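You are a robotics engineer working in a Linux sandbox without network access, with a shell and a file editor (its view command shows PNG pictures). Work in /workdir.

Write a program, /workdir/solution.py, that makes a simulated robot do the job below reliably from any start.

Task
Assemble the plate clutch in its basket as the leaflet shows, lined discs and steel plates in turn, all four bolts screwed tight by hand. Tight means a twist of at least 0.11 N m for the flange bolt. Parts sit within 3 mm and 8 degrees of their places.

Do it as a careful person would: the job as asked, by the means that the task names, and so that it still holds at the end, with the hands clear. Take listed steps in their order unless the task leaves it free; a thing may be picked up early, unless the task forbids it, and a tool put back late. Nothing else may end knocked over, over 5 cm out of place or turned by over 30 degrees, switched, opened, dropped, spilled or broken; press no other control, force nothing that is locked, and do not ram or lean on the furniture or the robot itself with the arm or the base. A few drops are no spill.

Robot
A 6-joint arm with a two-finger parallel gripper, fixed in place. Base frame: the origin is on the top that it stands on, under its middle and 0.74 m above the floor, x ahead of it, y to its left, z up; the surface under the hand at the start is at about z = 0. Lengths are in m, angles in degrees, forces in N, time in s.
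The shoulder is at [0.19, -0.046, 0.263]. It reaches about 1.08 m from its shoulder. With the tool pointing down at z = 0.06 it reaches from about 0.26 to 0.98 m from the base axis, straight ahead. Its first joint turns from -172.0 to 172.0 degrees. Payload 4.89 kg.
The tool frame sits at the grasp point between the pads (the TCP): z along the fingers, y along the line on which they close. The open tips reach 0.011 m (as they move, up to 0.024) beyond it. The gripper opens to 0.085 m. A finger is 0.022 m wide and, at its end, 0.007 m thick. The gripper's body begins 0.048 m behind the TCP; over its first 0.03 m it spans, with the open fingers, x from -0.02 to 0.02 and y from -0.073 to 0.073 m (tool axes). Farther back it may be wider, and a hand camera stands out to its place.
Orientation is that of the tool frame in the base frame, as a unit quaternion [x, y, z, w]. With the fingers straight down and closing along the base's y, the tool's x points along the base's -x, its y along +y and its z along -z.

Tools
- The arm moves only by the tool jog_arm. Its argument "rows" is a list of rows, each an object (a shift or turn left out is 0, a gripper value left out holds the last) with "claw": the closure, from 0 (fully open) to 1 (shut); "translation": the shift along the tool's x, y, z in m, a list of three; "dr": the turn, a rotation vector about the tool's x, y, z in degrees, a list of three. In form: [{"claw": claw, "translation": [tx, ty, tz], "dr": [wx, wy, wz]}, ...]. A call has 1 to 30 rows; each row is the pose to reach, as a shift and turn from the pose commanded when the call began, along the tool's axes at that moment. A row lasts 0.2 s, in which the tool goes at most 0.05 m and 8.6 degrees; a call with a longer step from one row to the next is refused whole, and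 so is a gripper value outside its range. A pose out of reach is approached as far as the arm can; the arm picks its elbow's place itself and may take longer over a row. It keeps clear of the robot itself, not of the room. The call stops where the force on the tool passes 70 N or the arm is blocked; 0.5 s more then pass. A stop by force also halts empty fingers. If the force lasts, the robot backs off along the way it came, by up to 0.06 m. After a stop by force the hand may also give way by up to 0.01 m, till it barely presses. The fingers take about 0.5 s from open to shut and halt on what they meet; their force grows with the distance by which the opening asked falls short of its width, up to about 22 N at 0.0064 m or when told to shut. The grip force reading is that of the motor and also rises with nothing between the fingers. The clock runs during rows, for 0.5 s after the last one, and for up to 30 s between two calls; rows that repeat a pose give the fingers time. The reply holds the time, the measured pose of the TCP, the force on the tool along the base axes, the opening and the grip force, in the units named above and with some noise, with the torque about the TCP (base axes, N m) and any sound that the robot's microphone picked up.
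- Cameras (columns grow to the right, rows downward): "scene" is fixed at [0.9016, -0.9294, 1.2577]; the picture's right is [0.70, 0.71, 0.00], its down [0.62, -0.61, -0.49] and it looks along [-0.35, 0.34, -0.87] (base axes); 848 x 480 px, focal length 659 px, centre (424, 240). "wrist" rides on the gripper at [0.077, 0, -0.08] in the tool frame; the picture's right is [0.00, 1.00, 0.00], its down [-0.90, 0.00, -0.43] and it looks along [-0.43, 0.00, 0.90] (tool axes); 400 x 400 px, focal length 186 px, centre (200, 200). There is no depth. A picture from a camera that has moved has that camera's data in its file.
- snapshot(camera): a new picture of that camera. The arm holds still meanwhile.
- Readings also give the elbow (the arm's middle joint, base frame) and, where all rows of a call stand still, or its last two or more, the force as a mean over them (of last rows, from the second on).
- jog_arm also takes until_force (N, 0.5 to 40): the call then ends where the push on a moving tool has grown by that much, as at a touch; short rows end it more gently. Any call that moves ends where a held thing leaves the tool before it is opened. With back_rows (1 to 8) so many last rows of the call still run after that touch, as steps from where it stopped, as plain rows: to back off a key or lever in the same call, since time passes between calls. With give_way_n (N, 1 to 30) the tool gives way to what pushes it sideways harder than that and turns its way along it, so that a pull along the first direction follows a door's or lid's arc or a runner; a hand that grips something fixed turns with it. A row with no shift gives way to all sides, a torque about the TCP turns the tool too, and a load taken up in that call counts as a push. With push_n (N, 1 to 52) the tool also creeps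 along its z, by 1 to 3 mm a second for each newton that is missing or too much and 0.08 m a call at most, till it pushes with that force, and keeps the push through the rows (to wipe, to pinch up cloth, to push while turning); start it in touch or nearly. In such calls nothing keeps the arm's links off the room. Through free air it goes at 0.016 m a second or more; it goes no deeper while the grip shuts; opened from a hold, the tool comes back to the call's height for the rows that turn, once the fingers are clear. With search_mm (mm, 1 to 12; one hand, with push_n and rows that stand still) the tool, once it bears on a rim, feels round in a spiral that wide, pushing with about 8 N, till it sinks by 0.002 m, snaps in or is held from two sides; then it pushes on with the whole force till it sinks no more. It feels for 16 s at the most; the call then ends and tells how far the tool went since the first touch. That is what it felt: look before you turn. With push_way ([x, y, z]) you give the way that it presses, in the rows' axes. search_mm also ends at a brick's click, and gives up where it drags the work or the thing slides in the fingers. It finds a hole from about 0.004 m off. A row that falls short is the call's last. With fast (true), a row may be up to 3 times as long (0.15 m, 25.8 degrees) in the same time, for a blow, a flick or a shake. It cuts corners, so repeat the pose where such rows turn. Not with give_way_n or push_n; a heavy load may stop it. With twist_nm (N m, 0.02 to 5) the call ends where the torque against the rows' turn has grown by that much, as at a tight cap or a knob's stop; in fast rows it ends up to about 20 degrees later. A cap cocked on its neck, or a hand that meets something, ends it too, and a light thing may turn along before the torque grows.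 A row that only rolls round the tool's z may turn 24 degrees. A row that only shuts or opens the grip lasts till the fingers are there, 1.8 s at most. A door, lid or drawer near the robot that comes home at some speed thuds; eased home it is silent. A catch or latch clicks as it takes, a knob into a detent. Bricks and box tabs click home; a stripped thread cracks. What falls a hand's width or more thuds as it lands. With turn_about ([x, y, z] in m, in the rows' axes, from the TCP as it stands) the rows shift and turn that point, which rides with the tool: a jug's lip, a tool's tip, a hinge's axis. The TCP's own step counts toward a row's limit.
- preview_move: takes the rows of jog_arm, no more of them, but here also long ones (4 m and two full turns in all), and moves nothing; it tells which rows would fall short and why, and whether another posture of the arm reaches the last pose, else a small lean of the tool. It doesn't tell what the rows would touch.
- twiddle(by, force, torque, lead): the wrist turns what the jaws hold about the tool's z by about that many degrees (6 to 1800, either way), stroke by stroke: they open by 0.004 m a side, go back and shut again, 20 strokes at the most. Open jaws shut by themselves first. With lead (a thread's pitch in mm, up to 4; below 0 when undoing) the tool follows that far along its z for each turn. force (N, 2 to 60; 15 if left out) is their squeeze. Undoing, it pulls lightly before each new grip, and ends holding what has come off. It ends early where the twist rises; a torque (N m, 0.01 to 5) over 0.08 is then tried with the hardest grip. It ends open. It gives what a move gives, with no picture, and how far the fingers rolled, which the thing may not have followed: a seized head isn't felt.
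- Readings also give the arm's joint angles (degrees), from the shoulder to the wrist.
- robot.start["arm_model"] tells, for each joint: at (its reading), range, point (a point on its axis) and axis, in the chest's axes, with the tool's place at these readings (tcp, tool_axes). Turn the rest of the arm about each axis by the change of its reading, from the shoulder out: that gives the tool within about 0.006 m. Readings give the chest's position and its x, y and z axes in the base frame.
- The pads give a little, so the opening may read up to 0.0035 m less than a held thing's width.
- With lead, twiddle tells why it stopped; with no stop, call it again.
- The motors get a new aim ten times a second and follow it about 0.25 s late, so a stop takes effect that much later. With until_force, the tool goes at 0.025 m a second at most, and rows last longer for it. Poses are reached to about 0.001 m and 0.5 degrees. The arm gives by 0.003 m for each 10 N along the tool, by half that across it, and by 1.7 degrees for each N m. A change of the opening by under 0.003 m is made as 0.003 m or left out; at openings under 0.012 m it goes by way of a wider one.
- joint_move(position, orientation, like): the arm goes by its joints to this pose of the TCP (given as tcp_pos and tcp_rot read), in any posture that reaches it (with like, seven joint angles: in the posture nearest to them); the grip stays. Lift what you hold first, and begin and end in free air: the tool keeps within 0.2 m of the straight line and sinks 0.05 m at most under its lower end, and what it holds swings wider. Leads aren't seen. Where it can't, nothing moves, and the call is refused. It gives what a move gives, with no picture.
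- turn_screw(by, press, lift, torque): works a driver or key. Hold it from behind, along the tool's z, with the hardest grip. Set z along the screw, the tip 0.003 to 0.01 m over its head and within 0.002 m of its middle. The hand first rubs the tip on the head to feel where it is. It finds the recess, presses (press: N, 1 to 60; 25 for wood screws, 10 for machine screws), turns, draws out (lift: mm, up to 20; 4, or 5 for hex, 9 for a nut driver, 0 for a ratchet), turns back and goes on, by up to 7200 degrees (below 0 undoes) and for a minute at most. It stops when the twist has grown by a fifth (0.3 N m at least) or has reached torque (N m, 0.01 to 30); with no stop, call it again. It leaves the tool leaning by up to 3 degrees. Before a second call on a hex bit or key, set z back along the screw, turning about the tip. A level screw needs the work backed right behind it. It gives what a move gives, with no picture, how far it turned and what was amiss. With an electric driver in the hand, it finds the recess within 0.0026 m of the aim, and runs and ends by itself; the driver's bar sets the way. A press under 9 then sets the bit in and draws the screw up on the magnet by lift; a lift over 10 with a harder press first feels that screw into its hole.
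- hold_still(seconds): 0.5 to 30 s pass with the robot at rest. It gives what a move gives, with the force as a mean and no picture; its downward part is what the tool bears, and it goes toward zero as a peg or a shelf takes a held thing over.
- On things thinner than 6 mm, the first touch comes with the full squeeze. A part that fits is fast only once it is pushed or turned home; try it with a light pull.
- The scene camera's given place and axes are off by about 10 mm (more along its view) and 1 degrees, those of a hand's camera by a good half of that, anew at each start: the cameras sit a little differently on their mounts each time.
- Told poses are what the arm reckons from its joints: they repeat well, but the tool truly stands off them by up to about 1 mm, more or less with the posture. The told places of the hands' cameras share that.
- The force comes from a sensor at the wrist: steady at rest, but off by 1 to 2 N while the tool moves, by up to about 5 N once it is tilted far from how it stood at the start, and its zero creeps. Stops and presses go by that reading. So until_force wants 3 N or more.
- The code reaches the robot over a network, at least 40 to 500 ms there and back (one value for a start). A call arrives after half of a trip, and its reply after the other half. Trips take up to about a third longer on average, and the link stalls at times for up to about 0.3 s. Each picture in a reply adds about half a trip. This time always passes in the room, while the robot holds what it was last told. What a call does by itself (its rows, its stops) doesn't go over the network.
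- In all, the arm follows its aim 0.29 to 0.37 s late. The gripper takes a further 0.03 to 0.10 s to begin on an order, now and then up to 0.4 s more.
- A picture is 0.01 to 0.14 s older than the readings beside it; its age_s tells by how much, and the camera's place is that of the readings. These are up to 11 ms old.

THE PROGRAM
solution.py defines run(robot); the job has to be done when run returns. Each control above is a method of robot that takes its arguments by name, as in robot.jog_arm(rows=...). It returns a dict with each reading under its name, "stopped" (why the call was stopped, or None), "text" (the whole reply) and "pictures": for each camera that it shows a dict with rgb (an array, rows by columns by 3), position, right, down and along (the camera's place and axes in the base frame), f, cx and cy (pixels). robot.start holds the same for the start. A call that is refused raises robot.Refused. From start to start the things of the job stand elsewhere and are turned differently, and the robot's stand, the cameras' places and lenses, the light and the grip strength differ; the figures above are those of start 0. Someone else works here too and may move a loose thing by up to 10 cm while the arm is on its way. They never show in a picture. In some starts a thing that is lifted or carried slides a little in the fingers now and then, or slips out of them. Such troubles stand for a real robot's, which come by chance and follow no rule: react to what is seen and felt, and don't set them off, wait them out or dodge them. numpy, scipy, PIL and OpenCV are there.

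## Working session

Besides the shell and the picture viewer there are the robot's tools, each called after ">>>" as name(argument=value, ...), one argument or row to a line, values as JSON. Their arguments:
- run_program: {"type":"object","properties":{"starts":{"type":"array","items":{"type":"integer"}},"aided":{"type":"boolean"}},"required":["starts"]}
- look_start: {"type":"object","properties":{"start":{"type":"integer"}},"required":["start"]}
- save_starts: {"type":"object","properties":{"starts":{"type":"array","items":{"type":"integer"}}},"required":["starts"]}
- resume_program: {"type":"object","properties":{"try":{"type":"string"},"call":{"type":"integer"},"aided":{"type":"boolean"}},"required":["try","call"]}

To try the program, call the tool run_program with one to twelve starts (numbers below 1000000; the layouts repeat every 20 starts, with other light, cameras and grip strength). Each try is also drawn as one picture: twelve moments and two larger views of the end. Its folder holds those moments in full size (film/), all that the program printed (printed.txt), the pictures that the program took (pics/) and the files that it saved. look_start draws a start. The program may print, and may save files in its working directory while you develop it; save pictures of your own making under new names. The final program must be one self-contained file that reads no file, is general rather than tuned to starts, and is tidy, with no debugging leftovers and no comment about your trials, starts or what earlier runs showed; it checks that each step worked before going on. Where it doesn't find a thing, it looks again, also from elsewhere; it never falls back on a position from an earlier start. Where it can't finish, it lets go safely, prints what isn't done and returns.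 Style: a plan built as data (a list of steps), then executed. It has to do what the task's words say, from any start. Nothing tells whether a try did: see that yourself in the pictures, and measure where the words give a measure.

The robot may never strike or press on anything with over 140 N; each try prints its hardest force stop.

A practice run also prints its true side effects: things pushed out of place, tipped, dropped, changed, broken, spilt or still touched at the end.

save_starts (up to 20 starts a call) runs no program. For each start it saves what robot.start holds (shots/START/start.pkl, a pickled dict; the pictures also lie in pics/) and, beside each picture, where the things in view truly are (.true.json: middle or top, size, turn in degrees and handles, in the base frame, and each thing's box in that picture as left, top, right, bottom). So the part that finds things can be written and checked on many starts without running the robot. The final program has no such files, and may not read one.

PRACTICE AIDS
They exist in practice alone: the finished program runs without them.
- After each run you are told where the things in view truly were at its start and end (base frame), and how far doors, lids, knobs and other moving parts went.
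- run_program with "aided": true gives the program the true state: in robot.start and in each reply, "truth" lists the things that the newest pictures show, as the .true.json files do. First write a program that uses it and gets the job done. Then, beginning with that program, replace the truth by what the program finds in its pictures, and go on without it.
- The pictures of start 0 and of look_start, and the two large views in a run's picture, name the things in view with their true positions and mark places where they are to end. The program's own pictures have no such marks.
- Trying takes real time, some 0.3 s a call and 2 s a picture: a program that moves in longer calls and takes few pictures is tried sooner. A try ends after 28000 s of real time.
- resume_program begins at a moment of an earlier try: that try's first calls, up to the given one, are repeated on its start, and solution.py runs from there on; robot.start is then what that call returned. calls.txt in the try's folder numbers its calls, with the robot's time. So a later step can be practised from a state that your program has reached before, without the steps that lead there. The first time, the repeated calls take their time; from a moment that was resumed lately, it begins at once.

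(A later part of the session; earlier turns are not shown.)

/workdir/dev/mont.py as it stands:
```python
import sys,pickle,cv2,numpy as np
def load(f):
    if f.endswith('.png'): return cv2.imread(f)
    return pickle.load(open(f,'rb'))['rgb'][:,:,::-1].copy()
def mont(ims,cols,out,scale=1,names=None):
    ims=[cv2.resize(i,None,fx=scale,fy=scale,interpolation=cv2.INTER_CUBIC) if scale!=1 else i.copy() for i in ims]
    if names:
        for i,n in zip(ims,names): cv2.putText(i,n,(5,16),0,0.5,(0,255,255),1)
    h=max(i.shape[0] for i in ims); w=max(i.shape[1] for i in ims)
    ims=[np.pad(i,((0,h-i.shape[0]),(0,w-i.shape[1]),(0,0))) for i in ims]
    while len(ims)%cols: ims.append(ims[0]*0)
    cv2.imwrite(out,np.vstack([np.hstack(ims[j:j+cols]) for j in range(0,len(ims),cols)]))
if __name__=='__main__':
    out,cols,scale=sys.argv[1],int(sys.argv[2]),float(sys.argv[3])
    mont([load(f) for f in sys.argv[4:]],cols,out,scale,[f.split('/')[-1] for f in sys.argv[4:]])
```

>>> run_program(
  starts=[0],
)

```text
start 0: the program ran to its end; ended at 86 s after 68 calls; force stops 0; side effects: none; picture: runs/004_start0/film.png
truly, at the start (base frame, m): centre washer middle [0.547, -0.33, 0.021], turned 90.0 degrees; splined centre middle [0.517, -0.435, 0.032], turned 90.0 degrees; lined disc middle [0.337, -0.576, 0.026], turned 90.0 degrees; toothed steel plate middle [0.337, -0.154, 0.025], turned 90.0 degrees; lined disc middle [0.337, -0.72, 0.026], turned 90.0 degrees; toothed steel plate middle [0.337, -0.01, 0.025], turned 90.0 degrees; lined disc middle [0.507, -0.576, 0.026], turned 90.0 degrees; toothed steel plate middle [0.507, -0.154, 0.025], turned 90.0 degrees; lined disc middle [0.507, -0.72, 0.026], turned 90.0 degrees; push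 piece middle [0.591, -0.274, 0.03], turned -41.0 degrees; spring cover middle [0.507, -0.01, 0.027], turned 90.0 degrees; blue spring middle [0.424, -0.475, 0.027], turned 90.0 degrees; blue spring middle [0.376, -0.475, 0.027], turned 90.0 degrees; blue spring middle [0.328, -0.475, 0.027], turned 90.0 degrees; blue spring middle [0.262, -0.474, 0.027], turned -6.0 degrees; flange bolt middle [0.466, -0.286, 0.022], turned -96.0 degrees
truly, at the end (base frame, m): centre washer middle [0.547, -0.33, 0.021], turned 90.0 degrees; splined centre middle [0.517, -0.435, 0.032], turned 90.0 degrees; lined disc middle [0.337, -0.576, 0.026], turned 90.0 degrees; toothed steel plate middle [0.337, -0.154, 0.025], turned 90.0 degrees; lined disc middle [0.337, -0.72, 0.026], turned 90.0 degrees; toothed steel plate middle [0.337, -0.01, 0.025], turned 90.0 degrees; lined disc middle [0.507, -0.576, 0.026], turned 90.0 degrees; toothed steel plate middle [0.507, -0.154, 0.025], turned 90.0 degrees; lined disc middle [0.507, -0.72, 0.026], turned 90.0 degrees; push piece middle [0.591, -0.274, 0.03], turned -41.0 degrees; spring cover middle [0.507, -0.01, 0.027], turned 90.0 degrees; blue spring middle [0.424, -0.475, 0.027], turned 90.0 degrees; blue spring middle [0.376, -0.475, 0.027], turned 90.0 degrees; blue spring middle [0.328, -0.475, 0.027], turned 90.0 degrees; blue spring middle [0.262, -0.474, 0.027], turned -6.0 degrees; flange bolt middle [0.466, -0.286, 0.022], turned -96.0 degrees
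```

```bash
cd /workdir; R=runs/004_start0; cat $R/log.txt; python3 dev/mont.py v/a.png 3 1.6 $R/leaf?0.pkl $R/leaf?1.pkl;  python3 dev/mont.py v/b.png 2 2.2 $R/*_s.pkl
```

```text
leaf00 [ 0.14337242 -0.53941748  0.25561153] [0.143, -0.5396, 0.2557] [-82.7, 16.5, 0.0, 103.9, 116.8, 119.7, 97.2] None
leaf01 [ 0.20337242 -0.53941748  0.15061153] [0.2042, -0.5399, 0.1506] [-76.7, 27.7, 0.0, 105.1, 125.9, 119.1, 104.2] None
leaf10 [ 0.14337242 -0.41941748  0.25561153] [0.144, -0.4195, 0.2554] [-80.6, 2.3, 0.0, 120.8, 118.4, 119.5, 99.6] None
leaf11 [ 0.20337242 -0.41941748  0.15061153] [0.2044, -0.4195, 0.1503] [-73.3, 16.3, 0.0, 122.6, 130.0, 118.7, 107.9] None
leaf20 [ 0.14337242 -0.29941748  0.25561153] [0.1444, -0.2995, 0.2554] [-77.2, -13.9, 0.0, 134.3, 113.8, 119.2, 103.5] None
leaf21 [ 0.20337242 -0.29941748  0.15061153] [0.2033, -0.2998, 0.1503] [-68.1, 4.4, 0.0, 137.1, 129.9, 117.8, 113.8] None
bask_s [ 0.38995226 -0.34925027  0.1260043 ] [0.3909, -0.3492, 0.1258] [-52.6, 23.5, 0.0, 112.3, 120.3, 110.1, 129.2] None
hub_s [ 0.55596298 -0.4343199   0.09245281] [0.5562, -0.4352, 0.092] [-44.3, 50.6, 0.0, 69.7, 94.2, 114.1, 140.4] None
push_s [ 0.6038617  -0.2737755   0.07766112] [0.6046, -0.2743, 0.0774] [-32.2, 47.7, 0.0, 77.0, 94.3, 108.3, 151.8] None
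cover_s [0.5436188  0.00332815 0.08745281] [0.5443, 0.0028, 0.0873] [-7.9, 34.1, 0.0, 100.7, 103.2, 105.5, 156.5] None
bask_t [ 0.347      -0.38515416  0.10466697] [0.3474, -0.3858, 0.1049] [-73.3, 26.0, 0.0, 109.6, 111.2, 82.7, 15.2] None
bask_u [ 0.3118512  -0.35061352  0.10466697] [0.3125, -0.353, 0.1066] [-87.8, 12.5, 0.0, 142.4, 156.0, 64.4, 91.5] None
bask_v [ 0.33816117 -0.35883883  0.11545   ] [0.3388, -0.3596, 0.1154] [-69.3, 14.3, 0.0, 130.0, 144.5, 90.1, 65.7] None
hub_t [ 0.517      -0.47014776  0.08466542] [0.5178, -0.471, 0.0849] [-62.0, 45.7, 0.0, 78.1, 101.0, 78.3, 25.8] None
hub_u [ 0.4818576  -0.43561341  0.08466542] [0.4825, -0.4363, 0.0843] [-68.4, 32.1, 0.0, 117.0, 158.4, 66.1, 112.7] None
hub_v [ 0.50020256 -0.4352932   0.09642   ] [0.5014, -0.4357, 0.0969] [-57.1, 33.0, 0.0, 102.7, 135.9, 90.1, 122.1] None
0 0.0851 0.0
0.25 0.0641 0.0
0.5 0.0419 0.0
0.75 0.0212 0.1
1.0 0.0 17.5
```

View /workdir/v/a.png

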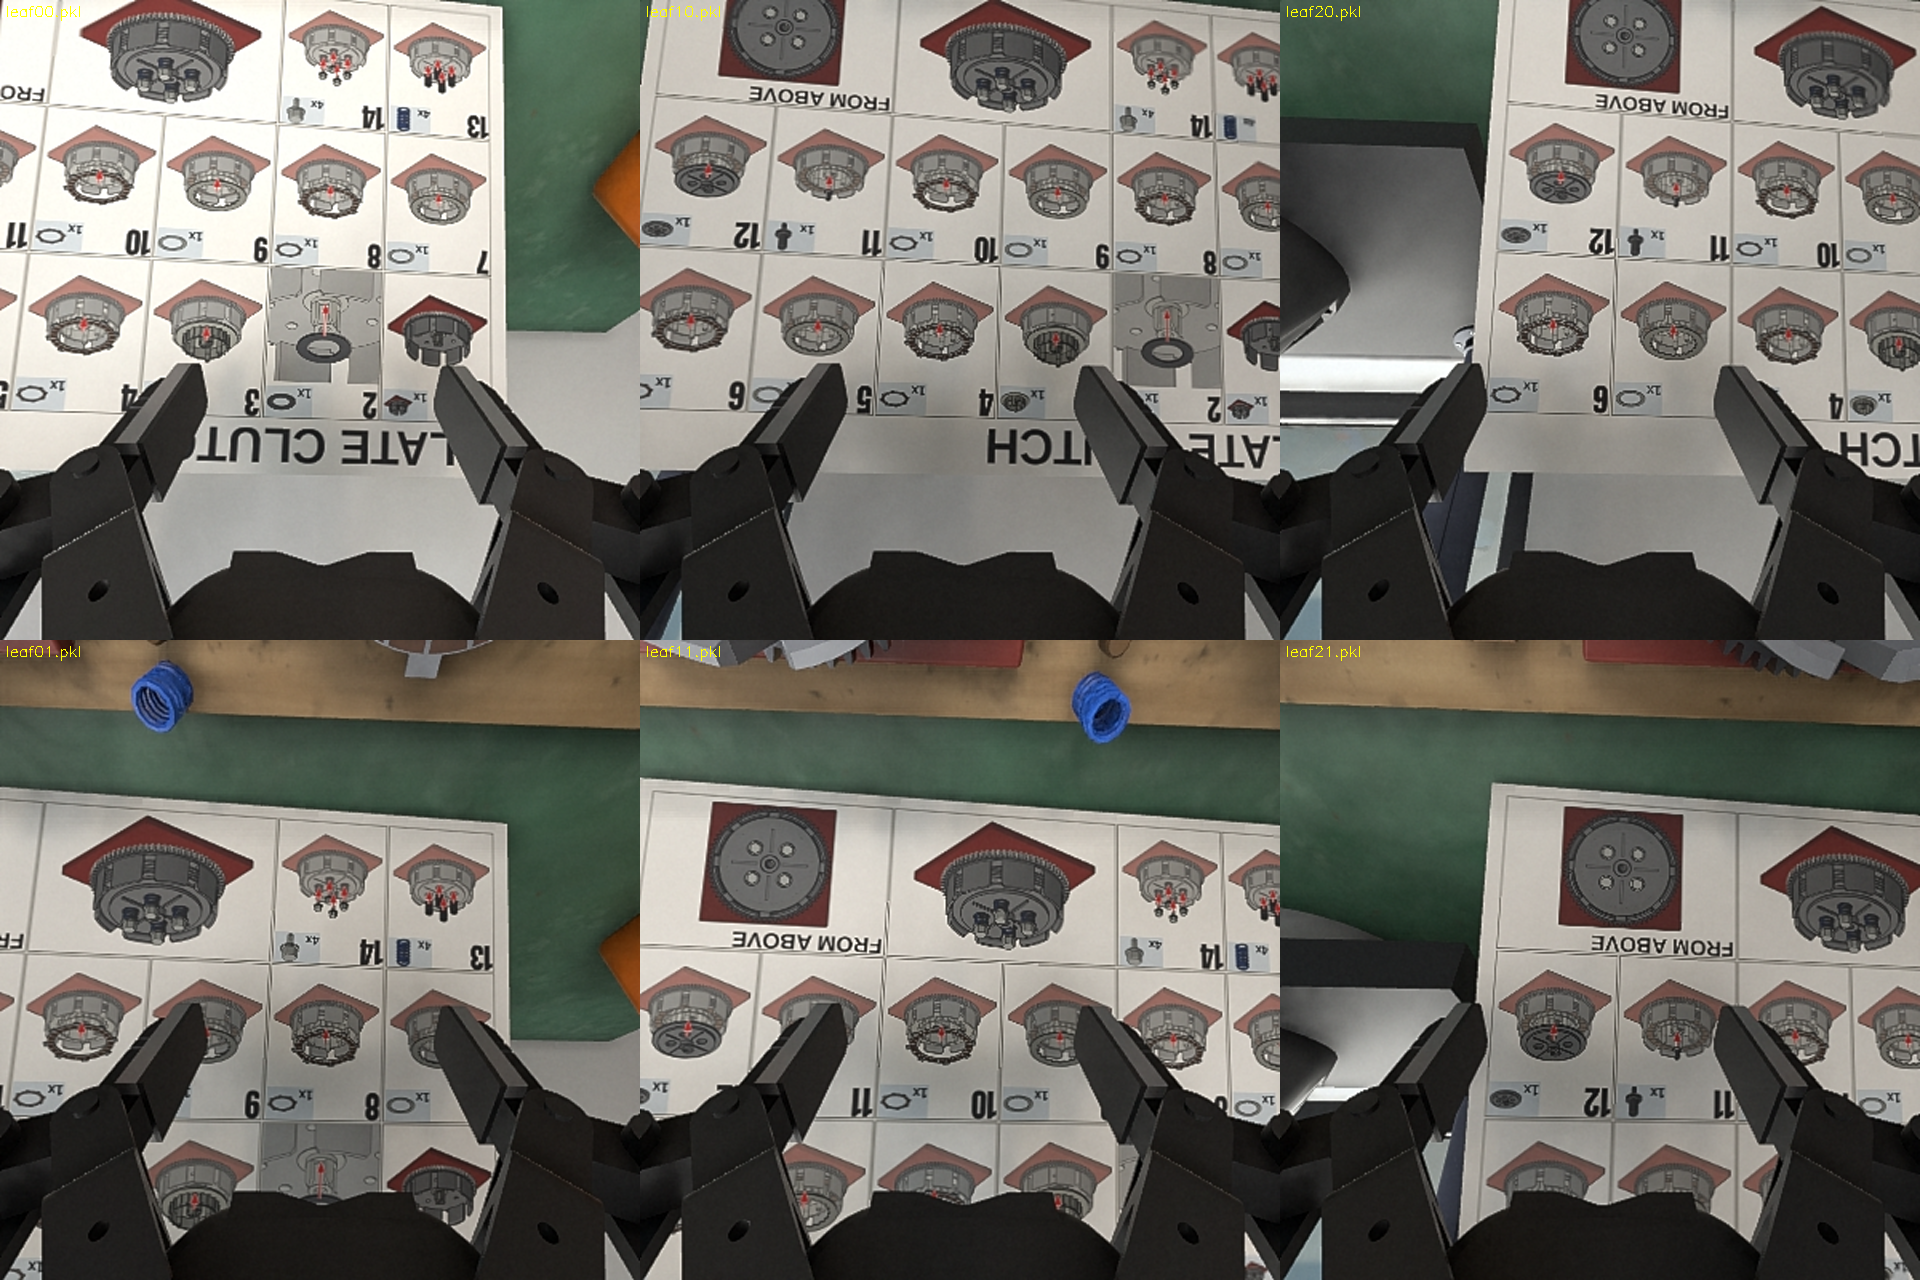

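View /workdir/v/b.png

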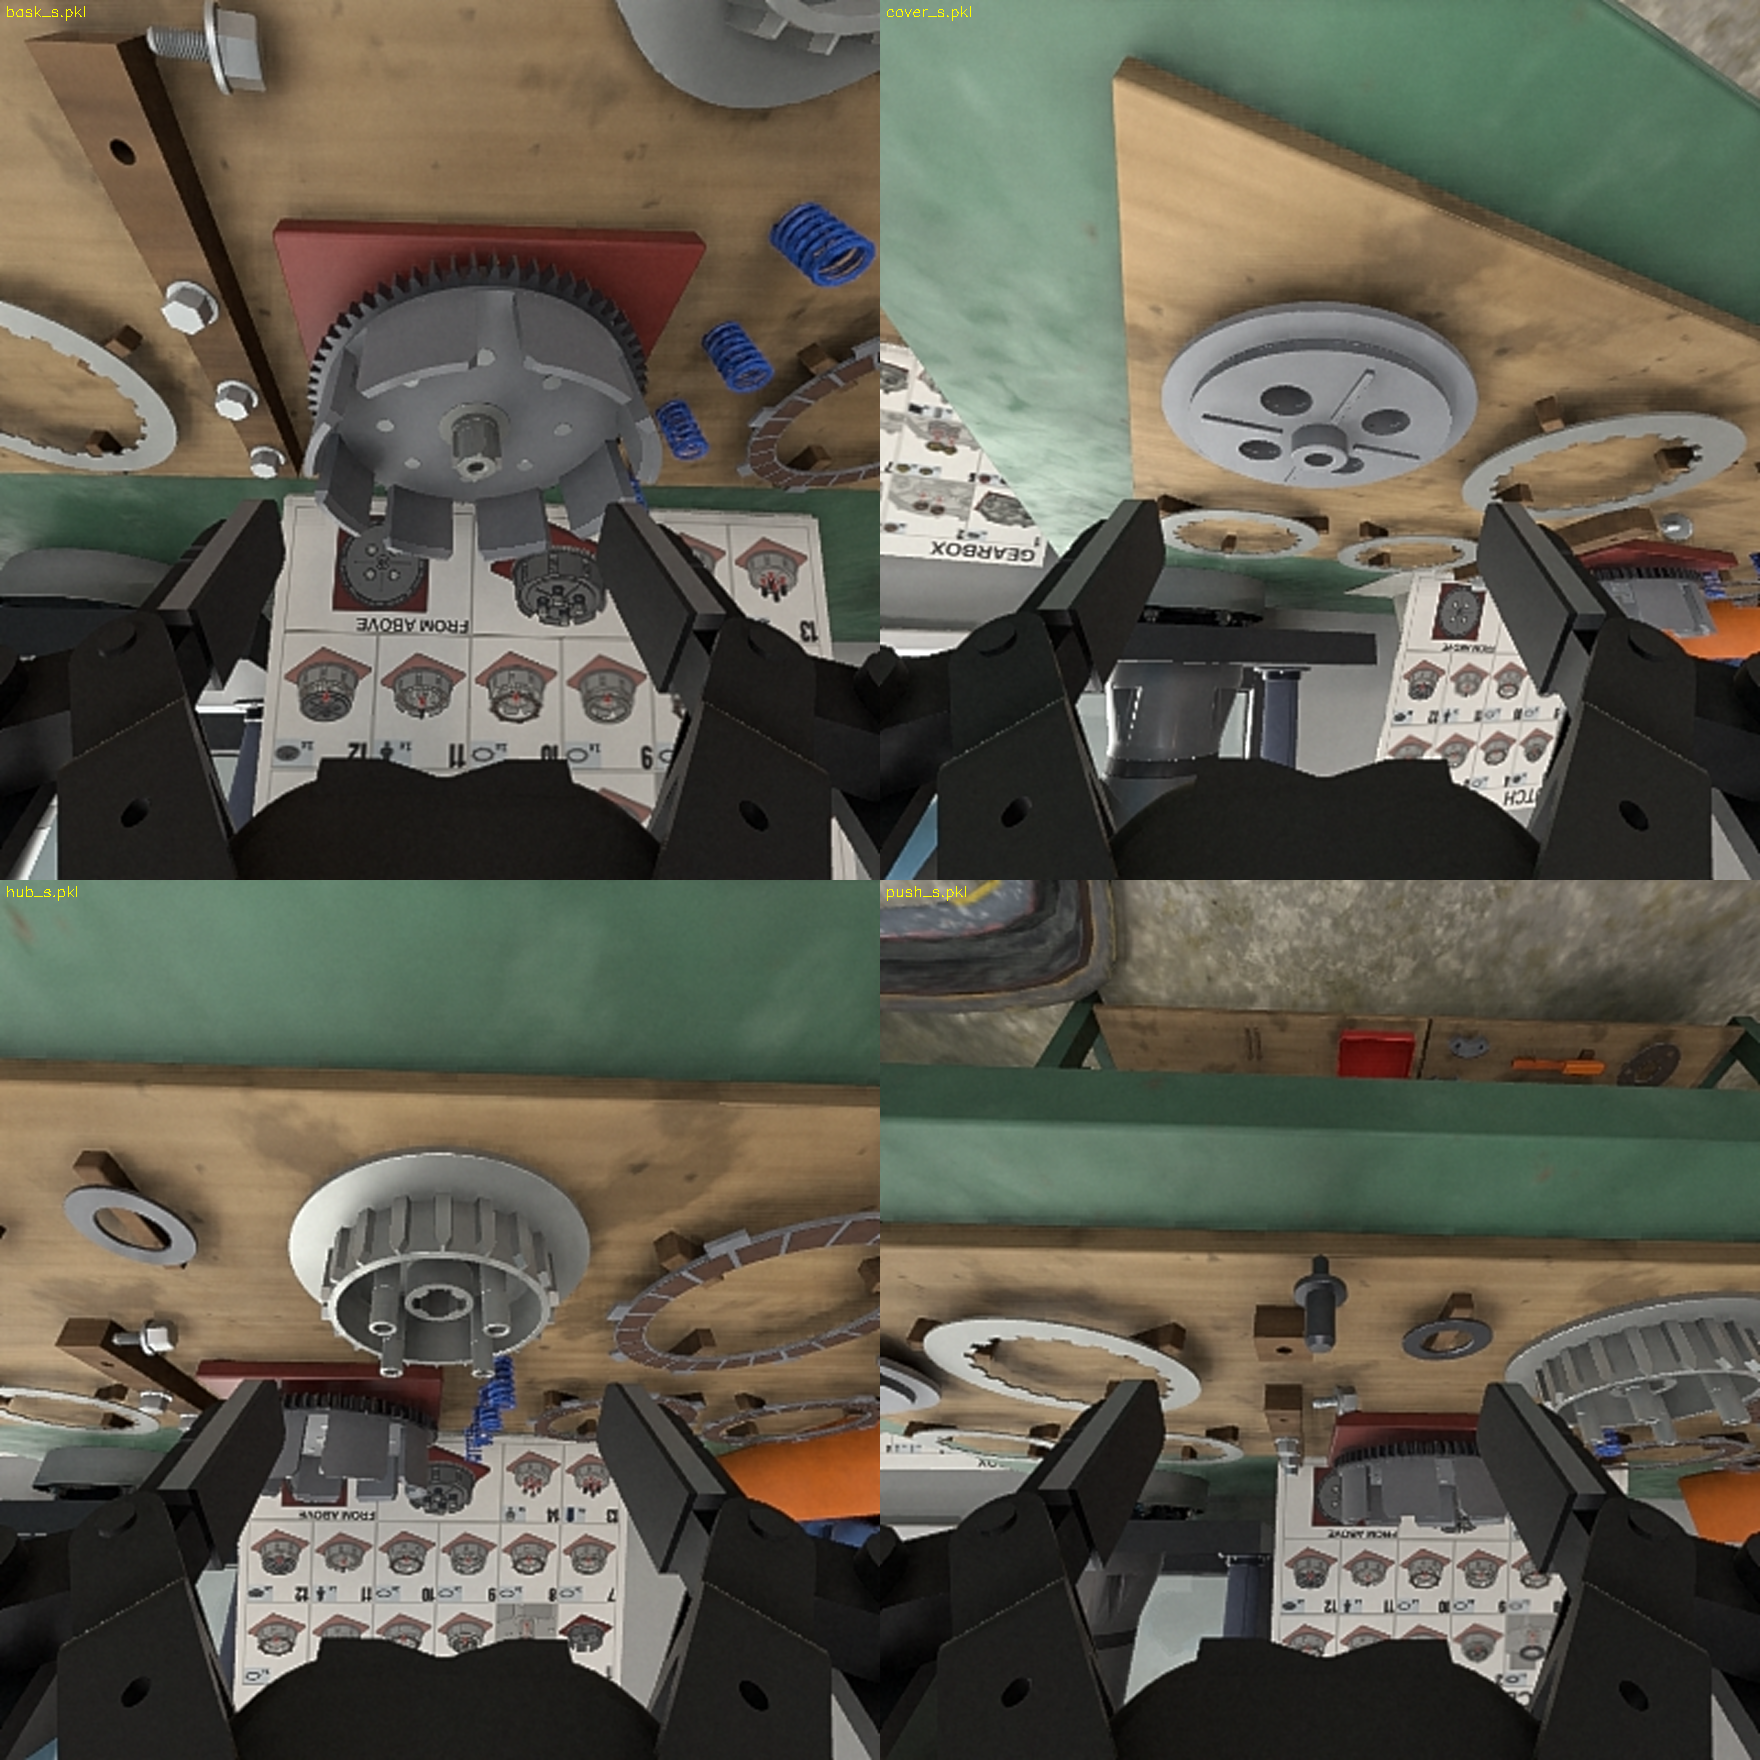

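```bash
cd /workdir; cat > dev/geo.py <<'EOF'
import pickle,numpy as np,cv2
from scipy.spatial.transform import Rotation as Rot
from scipy.optimize import least_squares
from scipy import ndimage as ndi
def L(f): return pickle.load(open(f,'rb'))
def pose(c,cal=np.zeros(6)):
    R=np.stack([c['right'],c['down'],c['along']],1); R=Rot.from_matrix(R).as_matrix()
    return c['position']+R@cal[:3], R@Rot.from_rotvec(cal[3:6]).as_matrix()
def proj(c,P,cal=np.zeros(6)):
    p,R=pose(c,cal); q=(np.asarray(P)-p)@R
    x=q[...,:2]/q[...,2:]
    f=c['f']
    if len(cal)>6: f=f*(1+cal[6]); x=x*(1+cal[7]*(x**2).sum(-1,keepdims=True))
    return x*f+[c['cx']-0.5,c['cy']-0.5]
def ortho(c,ctr,z,half,res,cal=np.zeros(6)):
    g=np.arange(-half,half,res)+res/2
    X,Y=np.meshgrid(ctr[0]+g,ctr[1]-g)
    uv=proj(c,np.stack([X,Y,X*0+z],-1),cal).astype(np.float32)
    return cv2.remap(c['rgb'][:,:,::-1].copy(),uv[...,0],uv[...,1],cv2.INTER_CUBIC)
EOF
cat > dev/cal0.py <<'EOF'
import sys; sys.path.insert(0,'dev')
from geo import *
V=[L(f) for f in ['runs/003_start0/basket0.pkl','runs/003_start0/basket1.pkl','runs/004_start0/bask_t.pkl','runs/004_start0/bask_u.pkl','runs/004_start0/bask_v.pkl','runs/004_start0/bask_s.pkl','runs/003_start0/leaf00.pkl']]
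def riv(x):
    a=np.radians(45*np.arange(8))+x[4]
    return np.stack([x[0]+x[3]*np.cos(a),x[1]+x[3]*np.sin(a),a*0+x[2]],1)
x=np.array([0.347,-0.35,0.035,0.043,0]); cal=np.zeros(6)
def blobs(c):
    g=c['rgb'].astype(float).mean(2)
    d=ndi.gaussian_filter(g,1.0)-cv2.medianBlur(g.astype(np.uint8),21)
    lab,n=ndi.label(d>10); out=[]
    for i,s in enumerate(ndi.find_objects(lab)):
        m=lab==i+1
        if 15<m.sum()<260 and max(s[0].stop-s[0].start,s[1].stop-s[1].start)<20:
            m=ndi.binary_dilation(m); w=np.clip(d/np.percentile(d[m],70),0,1)*m
            out.append(ndi.center_of_mass(w)[::-1])
    return np.array(out)
B=[blobs(c) for c in V]
for thr in (12,6,2,1):
    M=[]
    for c,b in zip(V,B):
        u=proj(c,riv(x),cal); D=np.linalg.norm(u[:,None]-b[None],axis=2)
        M.append([(k,b[D[k].argmin()]) for k in range(8) if D[k].min()<thr])
    def res(p):
        return np.concatenate([proj(c,riv(p[:5])[k],p[5:])-b for c,m in zip(V,M) for k,b in m])
    s=least_squares(res,np.r_[x,cal],loss='soft_l1',f_scale=0.3,x_scale=0.01); x=s.x[:5];cal=s.x[5:]
    print([len(m) for m in M],x.round(4),cal.round(4),np.std(s.fun))
print(np.sqrt(np.diag(np.linalg.inv(s.jac.T@s.jac)))*0.3)
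i=0
for m in M:
    print(s.fun[i:i+2*len(m)].reshape(-1,2).mean(0).round(2),s.fun[i:i+2*len(m)].reshape(-1,2).std(0).round(2)); i+=2*len(m)
np.save('dev/cal0.npy',cal)
s=least_squares(res,np.r_[x,cal,0,0],loss='soft_l1',f_scale=0.3,x_scale=0.01);print(s.x.round(4),np.std(s.fun))
for c in V[:3]:
    R=Rot.from_quat(c['tcp_rot']); print(R.inv().apply(c['position']-c['tcp_pos']),R.inv().apply(c['along']),R.inv().apply(c['right']))
EOF
python3 dev/cal0.py
```

```text
[0, 1, 8, 0, 0, 1, 7] [ 0.3475 -0.3517  0.0365  0.0384 -0.0457] [-0.0001 -0.0056  0.0209  0.004  -0.0008  0.0352] 4.084707835723092
[0, 1, 8, 1, 0, 1, 3] [ 0.3476 -0.3493  0.036   0.037   0.0668] [-0.0006 -0.0103  0.0275 -0.0121 -0.0024 -0.0781] 1.3904781638550447
[0, 0, 8, 0, 0, 1, 2] [ 0.3471 -0.3491  0.035   0.0376  0.059 ] [-0.0012 -0.0097  0.0258 -0.0059 -0.0018 -0.0696] 0.10373830285073872
[0, 0, 8, 0, 0, 1, 2] [ 0.3471 -0.3491  0.035   0.0376  0.059 ] [-0.0012 -0.0097  0.0258 -0.0059 -0.0018 -0.0696] 0.10373830253107988
[0.00225659 0.00129551 0.00379378 0.00110812 0.02741725 0.00501196
 0.00357907 0.00229803 0.01797493 0.01890409 0.02722988]
[nan nan] [nan nan]
[nan nan] [nan nan]
[-0. -0.] [0.1 0.1]
[nan nan] [nan nan]
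[nan nan] [nan nan]
[-0.01  0.  ] [0. 0.]
[ 0.01 -0.01] [0.01 0.19]
[ 0.3392 -0.3426  0.0176  0.0463 -0.0226 -0.0081 -0.0171  0.0377 -0.0017
 -0.0041  0.0116 -0.1535 -0.0553] 0.08424734924174886
[ 0.07726596 -0.00084491 -0.07897985] [-4.31631957e-01  3.76709068e-04  9.02061978e-01] [-7.40453524e-04  1.00001929e+00 -7.72385664e-04]
[ 0.07729884 -0.00051867 -0.0788    ] [-4.32101383e-01  1.22349905e-04  9.01900000e-01] [5.28857857e-04 1.00000251e+00 2.00000000e-04]
[ 0.07648923  0.00063752 -0.07924974] [-4.29026366e-01  1.84314594e-04  9.03299531e-01] [1.46862169e-03 1.00000849e+00 3.83019428e-04]/workdir/dev/cal0.py:31: RuntimeWarning: Mean of empty slice.
  print(s.fun[i:i+2*len(m)].reshape(-1,2).mean(0).round(2),s.fun[i:i+2*len(m)].reshape(-1,2).std(0).round(2)); i+=2*len(m)
numpy/_core/_methods.py:136: RuntimeWarning: invalid value encountered in divide
  ret = um.true_divide(
numpy/_core/_methods.py:222: RuntimeWarning: Degrees of freedom <= 0 for slice
  ret = _var(a, axis=axis, dtype=dtype, out=out, ddof=ddof,
numpy/_core/_methods.py:180: RuntimeWarning: invalid value encountered in divide
  arrmean = um.true_divide(arrmean, div, out=arrmean,
numpy/_core/_methods.py:211: RuntimeWarning: invalid value encountered in divide
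  ret = um.true_divide(
```

```bash
cd /workdir; python3 - <<'EOF'
s=open('dev/cal0.py').read()
s=s.replace("0.035,0.043,0]","0.035,0.042,0]").replace("for thr in (12,6,2,1):","for thr in (5,4,2,1):")
s=s.replace("u=proj(c,riv(x),cal); D=","""u=proj(c,riv(x),cal)
        if thr==5:
            offs=(b[None]-u[:,None]).reshape(-1,2); offs=offs[np.linalg.norm(offs,axis=1)<20]
            o=max(offs,key=lambda o:np.clip(7-np.linalg.norm((u+o)[:,None]-b[None],axis=2).min(1),0,7).sum()); u=u+o
        D=""").replace("0.035,0.042,0]","0.035,0.032,0]")
open('dev/cal0.py','w').write(s)
EOF
python3 dev/cal0.py 2>/dev/null
```

```text
[2, 3, 1, 2, 2, 2, 4] [ 0.3516 -0.3279  0.0291  0.0417  0.0557] [-0.0079 -0.0556 -0.0399 -0.2581  0.0097 -0.0422] 6.745696220764637
[1, 2, 0, 2, 0, 0, 4] [ 0.3489 -0.3278  0.0456  0.0438 -0.0643] [-0.0019 -0.0541 -0.0701 -0.2581  0.006   0.034 ] 1.3800240906728878
[2, 2, 1, 2, 0, 0, 1] [ 0.3485 -0.3312  0.0418  0.0358 -0.0391] [-0.0106 -0.0428 -0.0236 -0.249   0.0448  0.0111] 0.3047678380087298
[2, 2, 1, 2, 0, 0, 1] [ 0.3485 -0.3312  0.0418  0.0358 -0.0391] [-0.0106 -0.0428 -0.0236 -0.249   0.0448  0.0111] 0.3047677956383225
[0.00058051 0.00184953 0.00179776 0.00365167 0.03544447 0.00340701
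 0.00591269 0.02144324 0.01431238 0.01883284 0.0323945 ]
[ 0.07 -0.29] [0.49 0.27]
[-0.06 -0.02] [0.22 0.  ]
[ 0.47 -0.04] [0. 0.]
[-0.16  0.27] [0.19 0.2 ]
[nan nan] [nan nan]
[nan nan] [nan nan]
[-0.    0.03] [0. 0.]
[ 0.3484 -0.332   0.0411  0.0346 -0.0436 -0.0117 -0.0399 -0.0128 -0.2448
  0.053   0.0128 -0.0422  0.6331] 0.29096141387530244
[ 0.07726596 -0.00084491 -0.07897985] [-4.31631957e-01  3.76709068e-04  9.02061978e-01] [-7.40453524e-04  1.00001929e+00 -7.72385664e-04]
[ 0.07729884 -0.00051867 -0.0788    ] [-4.32101383e-01  1.22349905e-04  9.01900000e-01] [5.28857857e-04 1.00000251e+00 2.00000000e-04]
[ 0.07648923  0.00063752 -0.07924974] [-4.29026366e-01  1.84314594e-04  9.03299531e-01] [1.46862169e-03 1.00000849e+00 3.83019428e-04]
```

```bash
cd /workdir; sed -i 's/0.035,0.032,0\]/0.035,0.044,0]/' dev/cal0.py; python3 dev/cal0.py 2>/dev/null | head -16
```

```text
[2, 6, 8, 8, 7, 4, 7] [ 0.3477 -0.3649  0.0448  0.0396  0.0032] [-0.0015  0.0072  0.008   0.0028  0.0067 -0.0141] 4.9023682026844035
[8, 8, 8, 8, 8, 5, 7] [ 0.3477 -0.365   0.0451  0.0396  0.0071] [-0.0015  0.0069  0.008   0.0005  0.0073 -0.0183] 0.2431765621438726
[8, 8, 8, 8, 8, 5, 7] [ 0.3477 -0.365   0.0451  0.0396  0.0071] [-0.0015  0.0069  0.008   0.0005  0.0073 -0.0183] 0.2431765531383707
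[8, 8, 8, 8, 8, 3, 7] [ 0.3478 -0.365   0.0452  0.0395  0.011 ] [-0.0014  0.0067  0.008  -0.001   0.0072 -0.0221] 0.19690400906579889
[9.68963650e-05 1.08585671e-04 2.03337519e-04 3.03066362e-04
 7.08242681e-03 2.88866451e-04 5.36152601e-04 1.24891514e-03
 3.12403334e-03 1.71722210e-03 6.97511277e-03]
[0.15 0.04] [0.17 0.08]
[-0.16 -0.04] [0.1  0.07]
[-0.05 -0.08] [0.13 0.1 ]
[-0.01  0.11] [0.17 0.13]
[ 0.14 -0.05] [0.23 0.19]
[0.31 0.45] [0.26 0.18]
[-0.06 -0.09] [0.13 0.08]
[ 0.3478 -0.3648  0.0451  0.0392  0.0125 -0.0022  0.0067  0.0066 -0.001
  0.0116 -0.023   0.0166  0.0138] 0.18645103388873882
```

```bash
cd /workdir; python3 - <<'EOF'
s=open('dev/cal0.py').read()
s=s.replace("a=np.radians(45*np.arange(8))+x[4]","a=np.radians(45*np.arange(8))").replace("x[3]*np","0.04*np").replace("x=np.array([0.347,-0.35,0.035,0.044,0]); cal=np.zeros(6)","x=np.array([0.347,-0.365,0.045,0.04,0]); cal=np.array([-0.0014,0.0067,0.008,0,0.007,-0.01])")
s=s.replace("print(np.sqrt(np.diag(np.linalg.inv(s.jac.T@s.jac)))*0.3)","")
open('dev/cal0.py','w').write(s)
EOF
python3 dev/cal0.py 2>/dev/null | head -13
cat > dev/meas.py <<'EOF'
import sys; sys.path.insert(0,'dev')
from geo import *; from mont import mont
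cal=np.load('dev/cal0.npy')
def grid(c,ctr,z,half,px=640):
    res=2*half/px; im=ortho(c,ctr,z,half,res,cal)
    for k in range(-int(half*1000),int(half*1000)+1):
        p=int(round(px/2+k*0.001/res)); l=10 if k%10==0 else 6 if k%5==0 else 2
        if half>0.04 and k%5: continue
        cv2.line(im,(p,px//2-l),(p,px//2+l),(0,0,255),1); cv2.line(im,(px//2-l,p),(px//2+l,p),(0,0,255),1)
    return im
def side(c,ctr,half,zc,px=640):
    # vertical plane through the axis, facing the camera
    p,R=pose(c,cal); d=np.array(ctr)-p[:2]; d/=np.linalg.norm(d); e=np.array([-d[1],d[0]])
    res=2*half/px; g=np.arange(px)*res-half+res/2
    S,Z=np.meshgrid(g,zc-g)
    uv=proj(c,np.stack([ctr[0]+S*e[0],ctr[1]+S*e[1],Z],-1),cal).astype(np.float32)
    im=cv2.remap(c['rgb'][:,:,::-1].copy(),uv[...,0],uv[...,1],cv2.INTER_CUBIC)
    for k in range(0,120,5):
        p=int(round(px/2-(k*0.001-zc)/res))
        for x0 in (0,px//2-4): cv2.line(im,(x0,p),(x0+8,p),(0,0,255),1)
        cv2.putText(im,str(k),(10,p+4),0,0.4,(0,0,255),1)
    for k in range(-60,61,5):
        p=int(round(px/2+k*0.001/res)); cv2.line(im,(p,px-12),(p,px),(0,0,255),1)
    return im
if __name__=='__main__':
    A='runs/003_start0/';B='runs/004_start0/'
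    b=(0.347,-0.365);h=(0.517,-0.435)
    mont([grid(L(B+'bask_t.pkl'),b,0.08,0.075),grid(L(B+'bask_t.pkl'),b,0.072,0.02),side(L(B+'bask_s.pkl'),b,0.04,0.06),
      grid(L(B+'hub_t.pkl'),h,0.052,0.05),grid(L(B+'hub_t.pkl'),h,0.035,0.02),side(L(B+'hub_s.pkl'),h,0.065,0.04),
      grid(L(A+'disc0.pkl'),(0.507,-0.576),0.027,0.07),grid(L(A+'plate0.pkl'),(0.507,-0.154),0.026,0.07),side(L(B+'push_s.pkl'),(0.591,-0.274),0.025,0.03)],3,'v/a.png')
EOF
python3 dev/meas.py
```

```text
[8, 8, 8, 8, 8, 5, 7] [ 0.3477 -0.3651  0.0451  0.0116 -0.0102] [-0.0013  0.0076  0.0062  0.004   0.0058 -0.0117] 0.24735514641491402
[8, 8, 8, 8, 8, 5, 7] [ 0.3477 -0.3651  0.0451 -0.0189 -0.002 ] [-0.0013  0.0076  0.0062  0.004   0.0058 -0.0117] 0.24735514636686848
[8, 8, 8, 8, 8, 5, 7] [ 0.3477 -0.3651  0.0451 -0.0189 -0.002 ] [-0.0013  0.0076  0.0062  0.004   0.0058 -0.0117] 0.24735514636686848
[8, 8, 8, 8, 8, 4, 7] [ 0.3477 -0.3651  0.0452  1.6665 -1.4479] [-0.0013  0.0076  0.0061  0.0043  0.0057 -0.0117] 0.22636431703101678
[0.15 0.13] [0.16 0.09]
[-0.18 -0.12] [0.12 0.07]
[ 0.  -0.1] [0.14 0.11]
[0.03 0.09] [0.17 0.16]
[ 0.07 -0.02] [0.22 0.21]
[0.   0.47] [0.52 0.22]
[-0.08 -0.14] [0.13 0.08]
[ 3.4770e-01 -3.6510e-01  4.5100e-02  7.1906e+00  6.6800e-02 -1.4000e-03
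  7.7000e-03  5.4000e-03  4.6000e-03  6.5000e-03 -1.1600e-02  5.7000e-03
```

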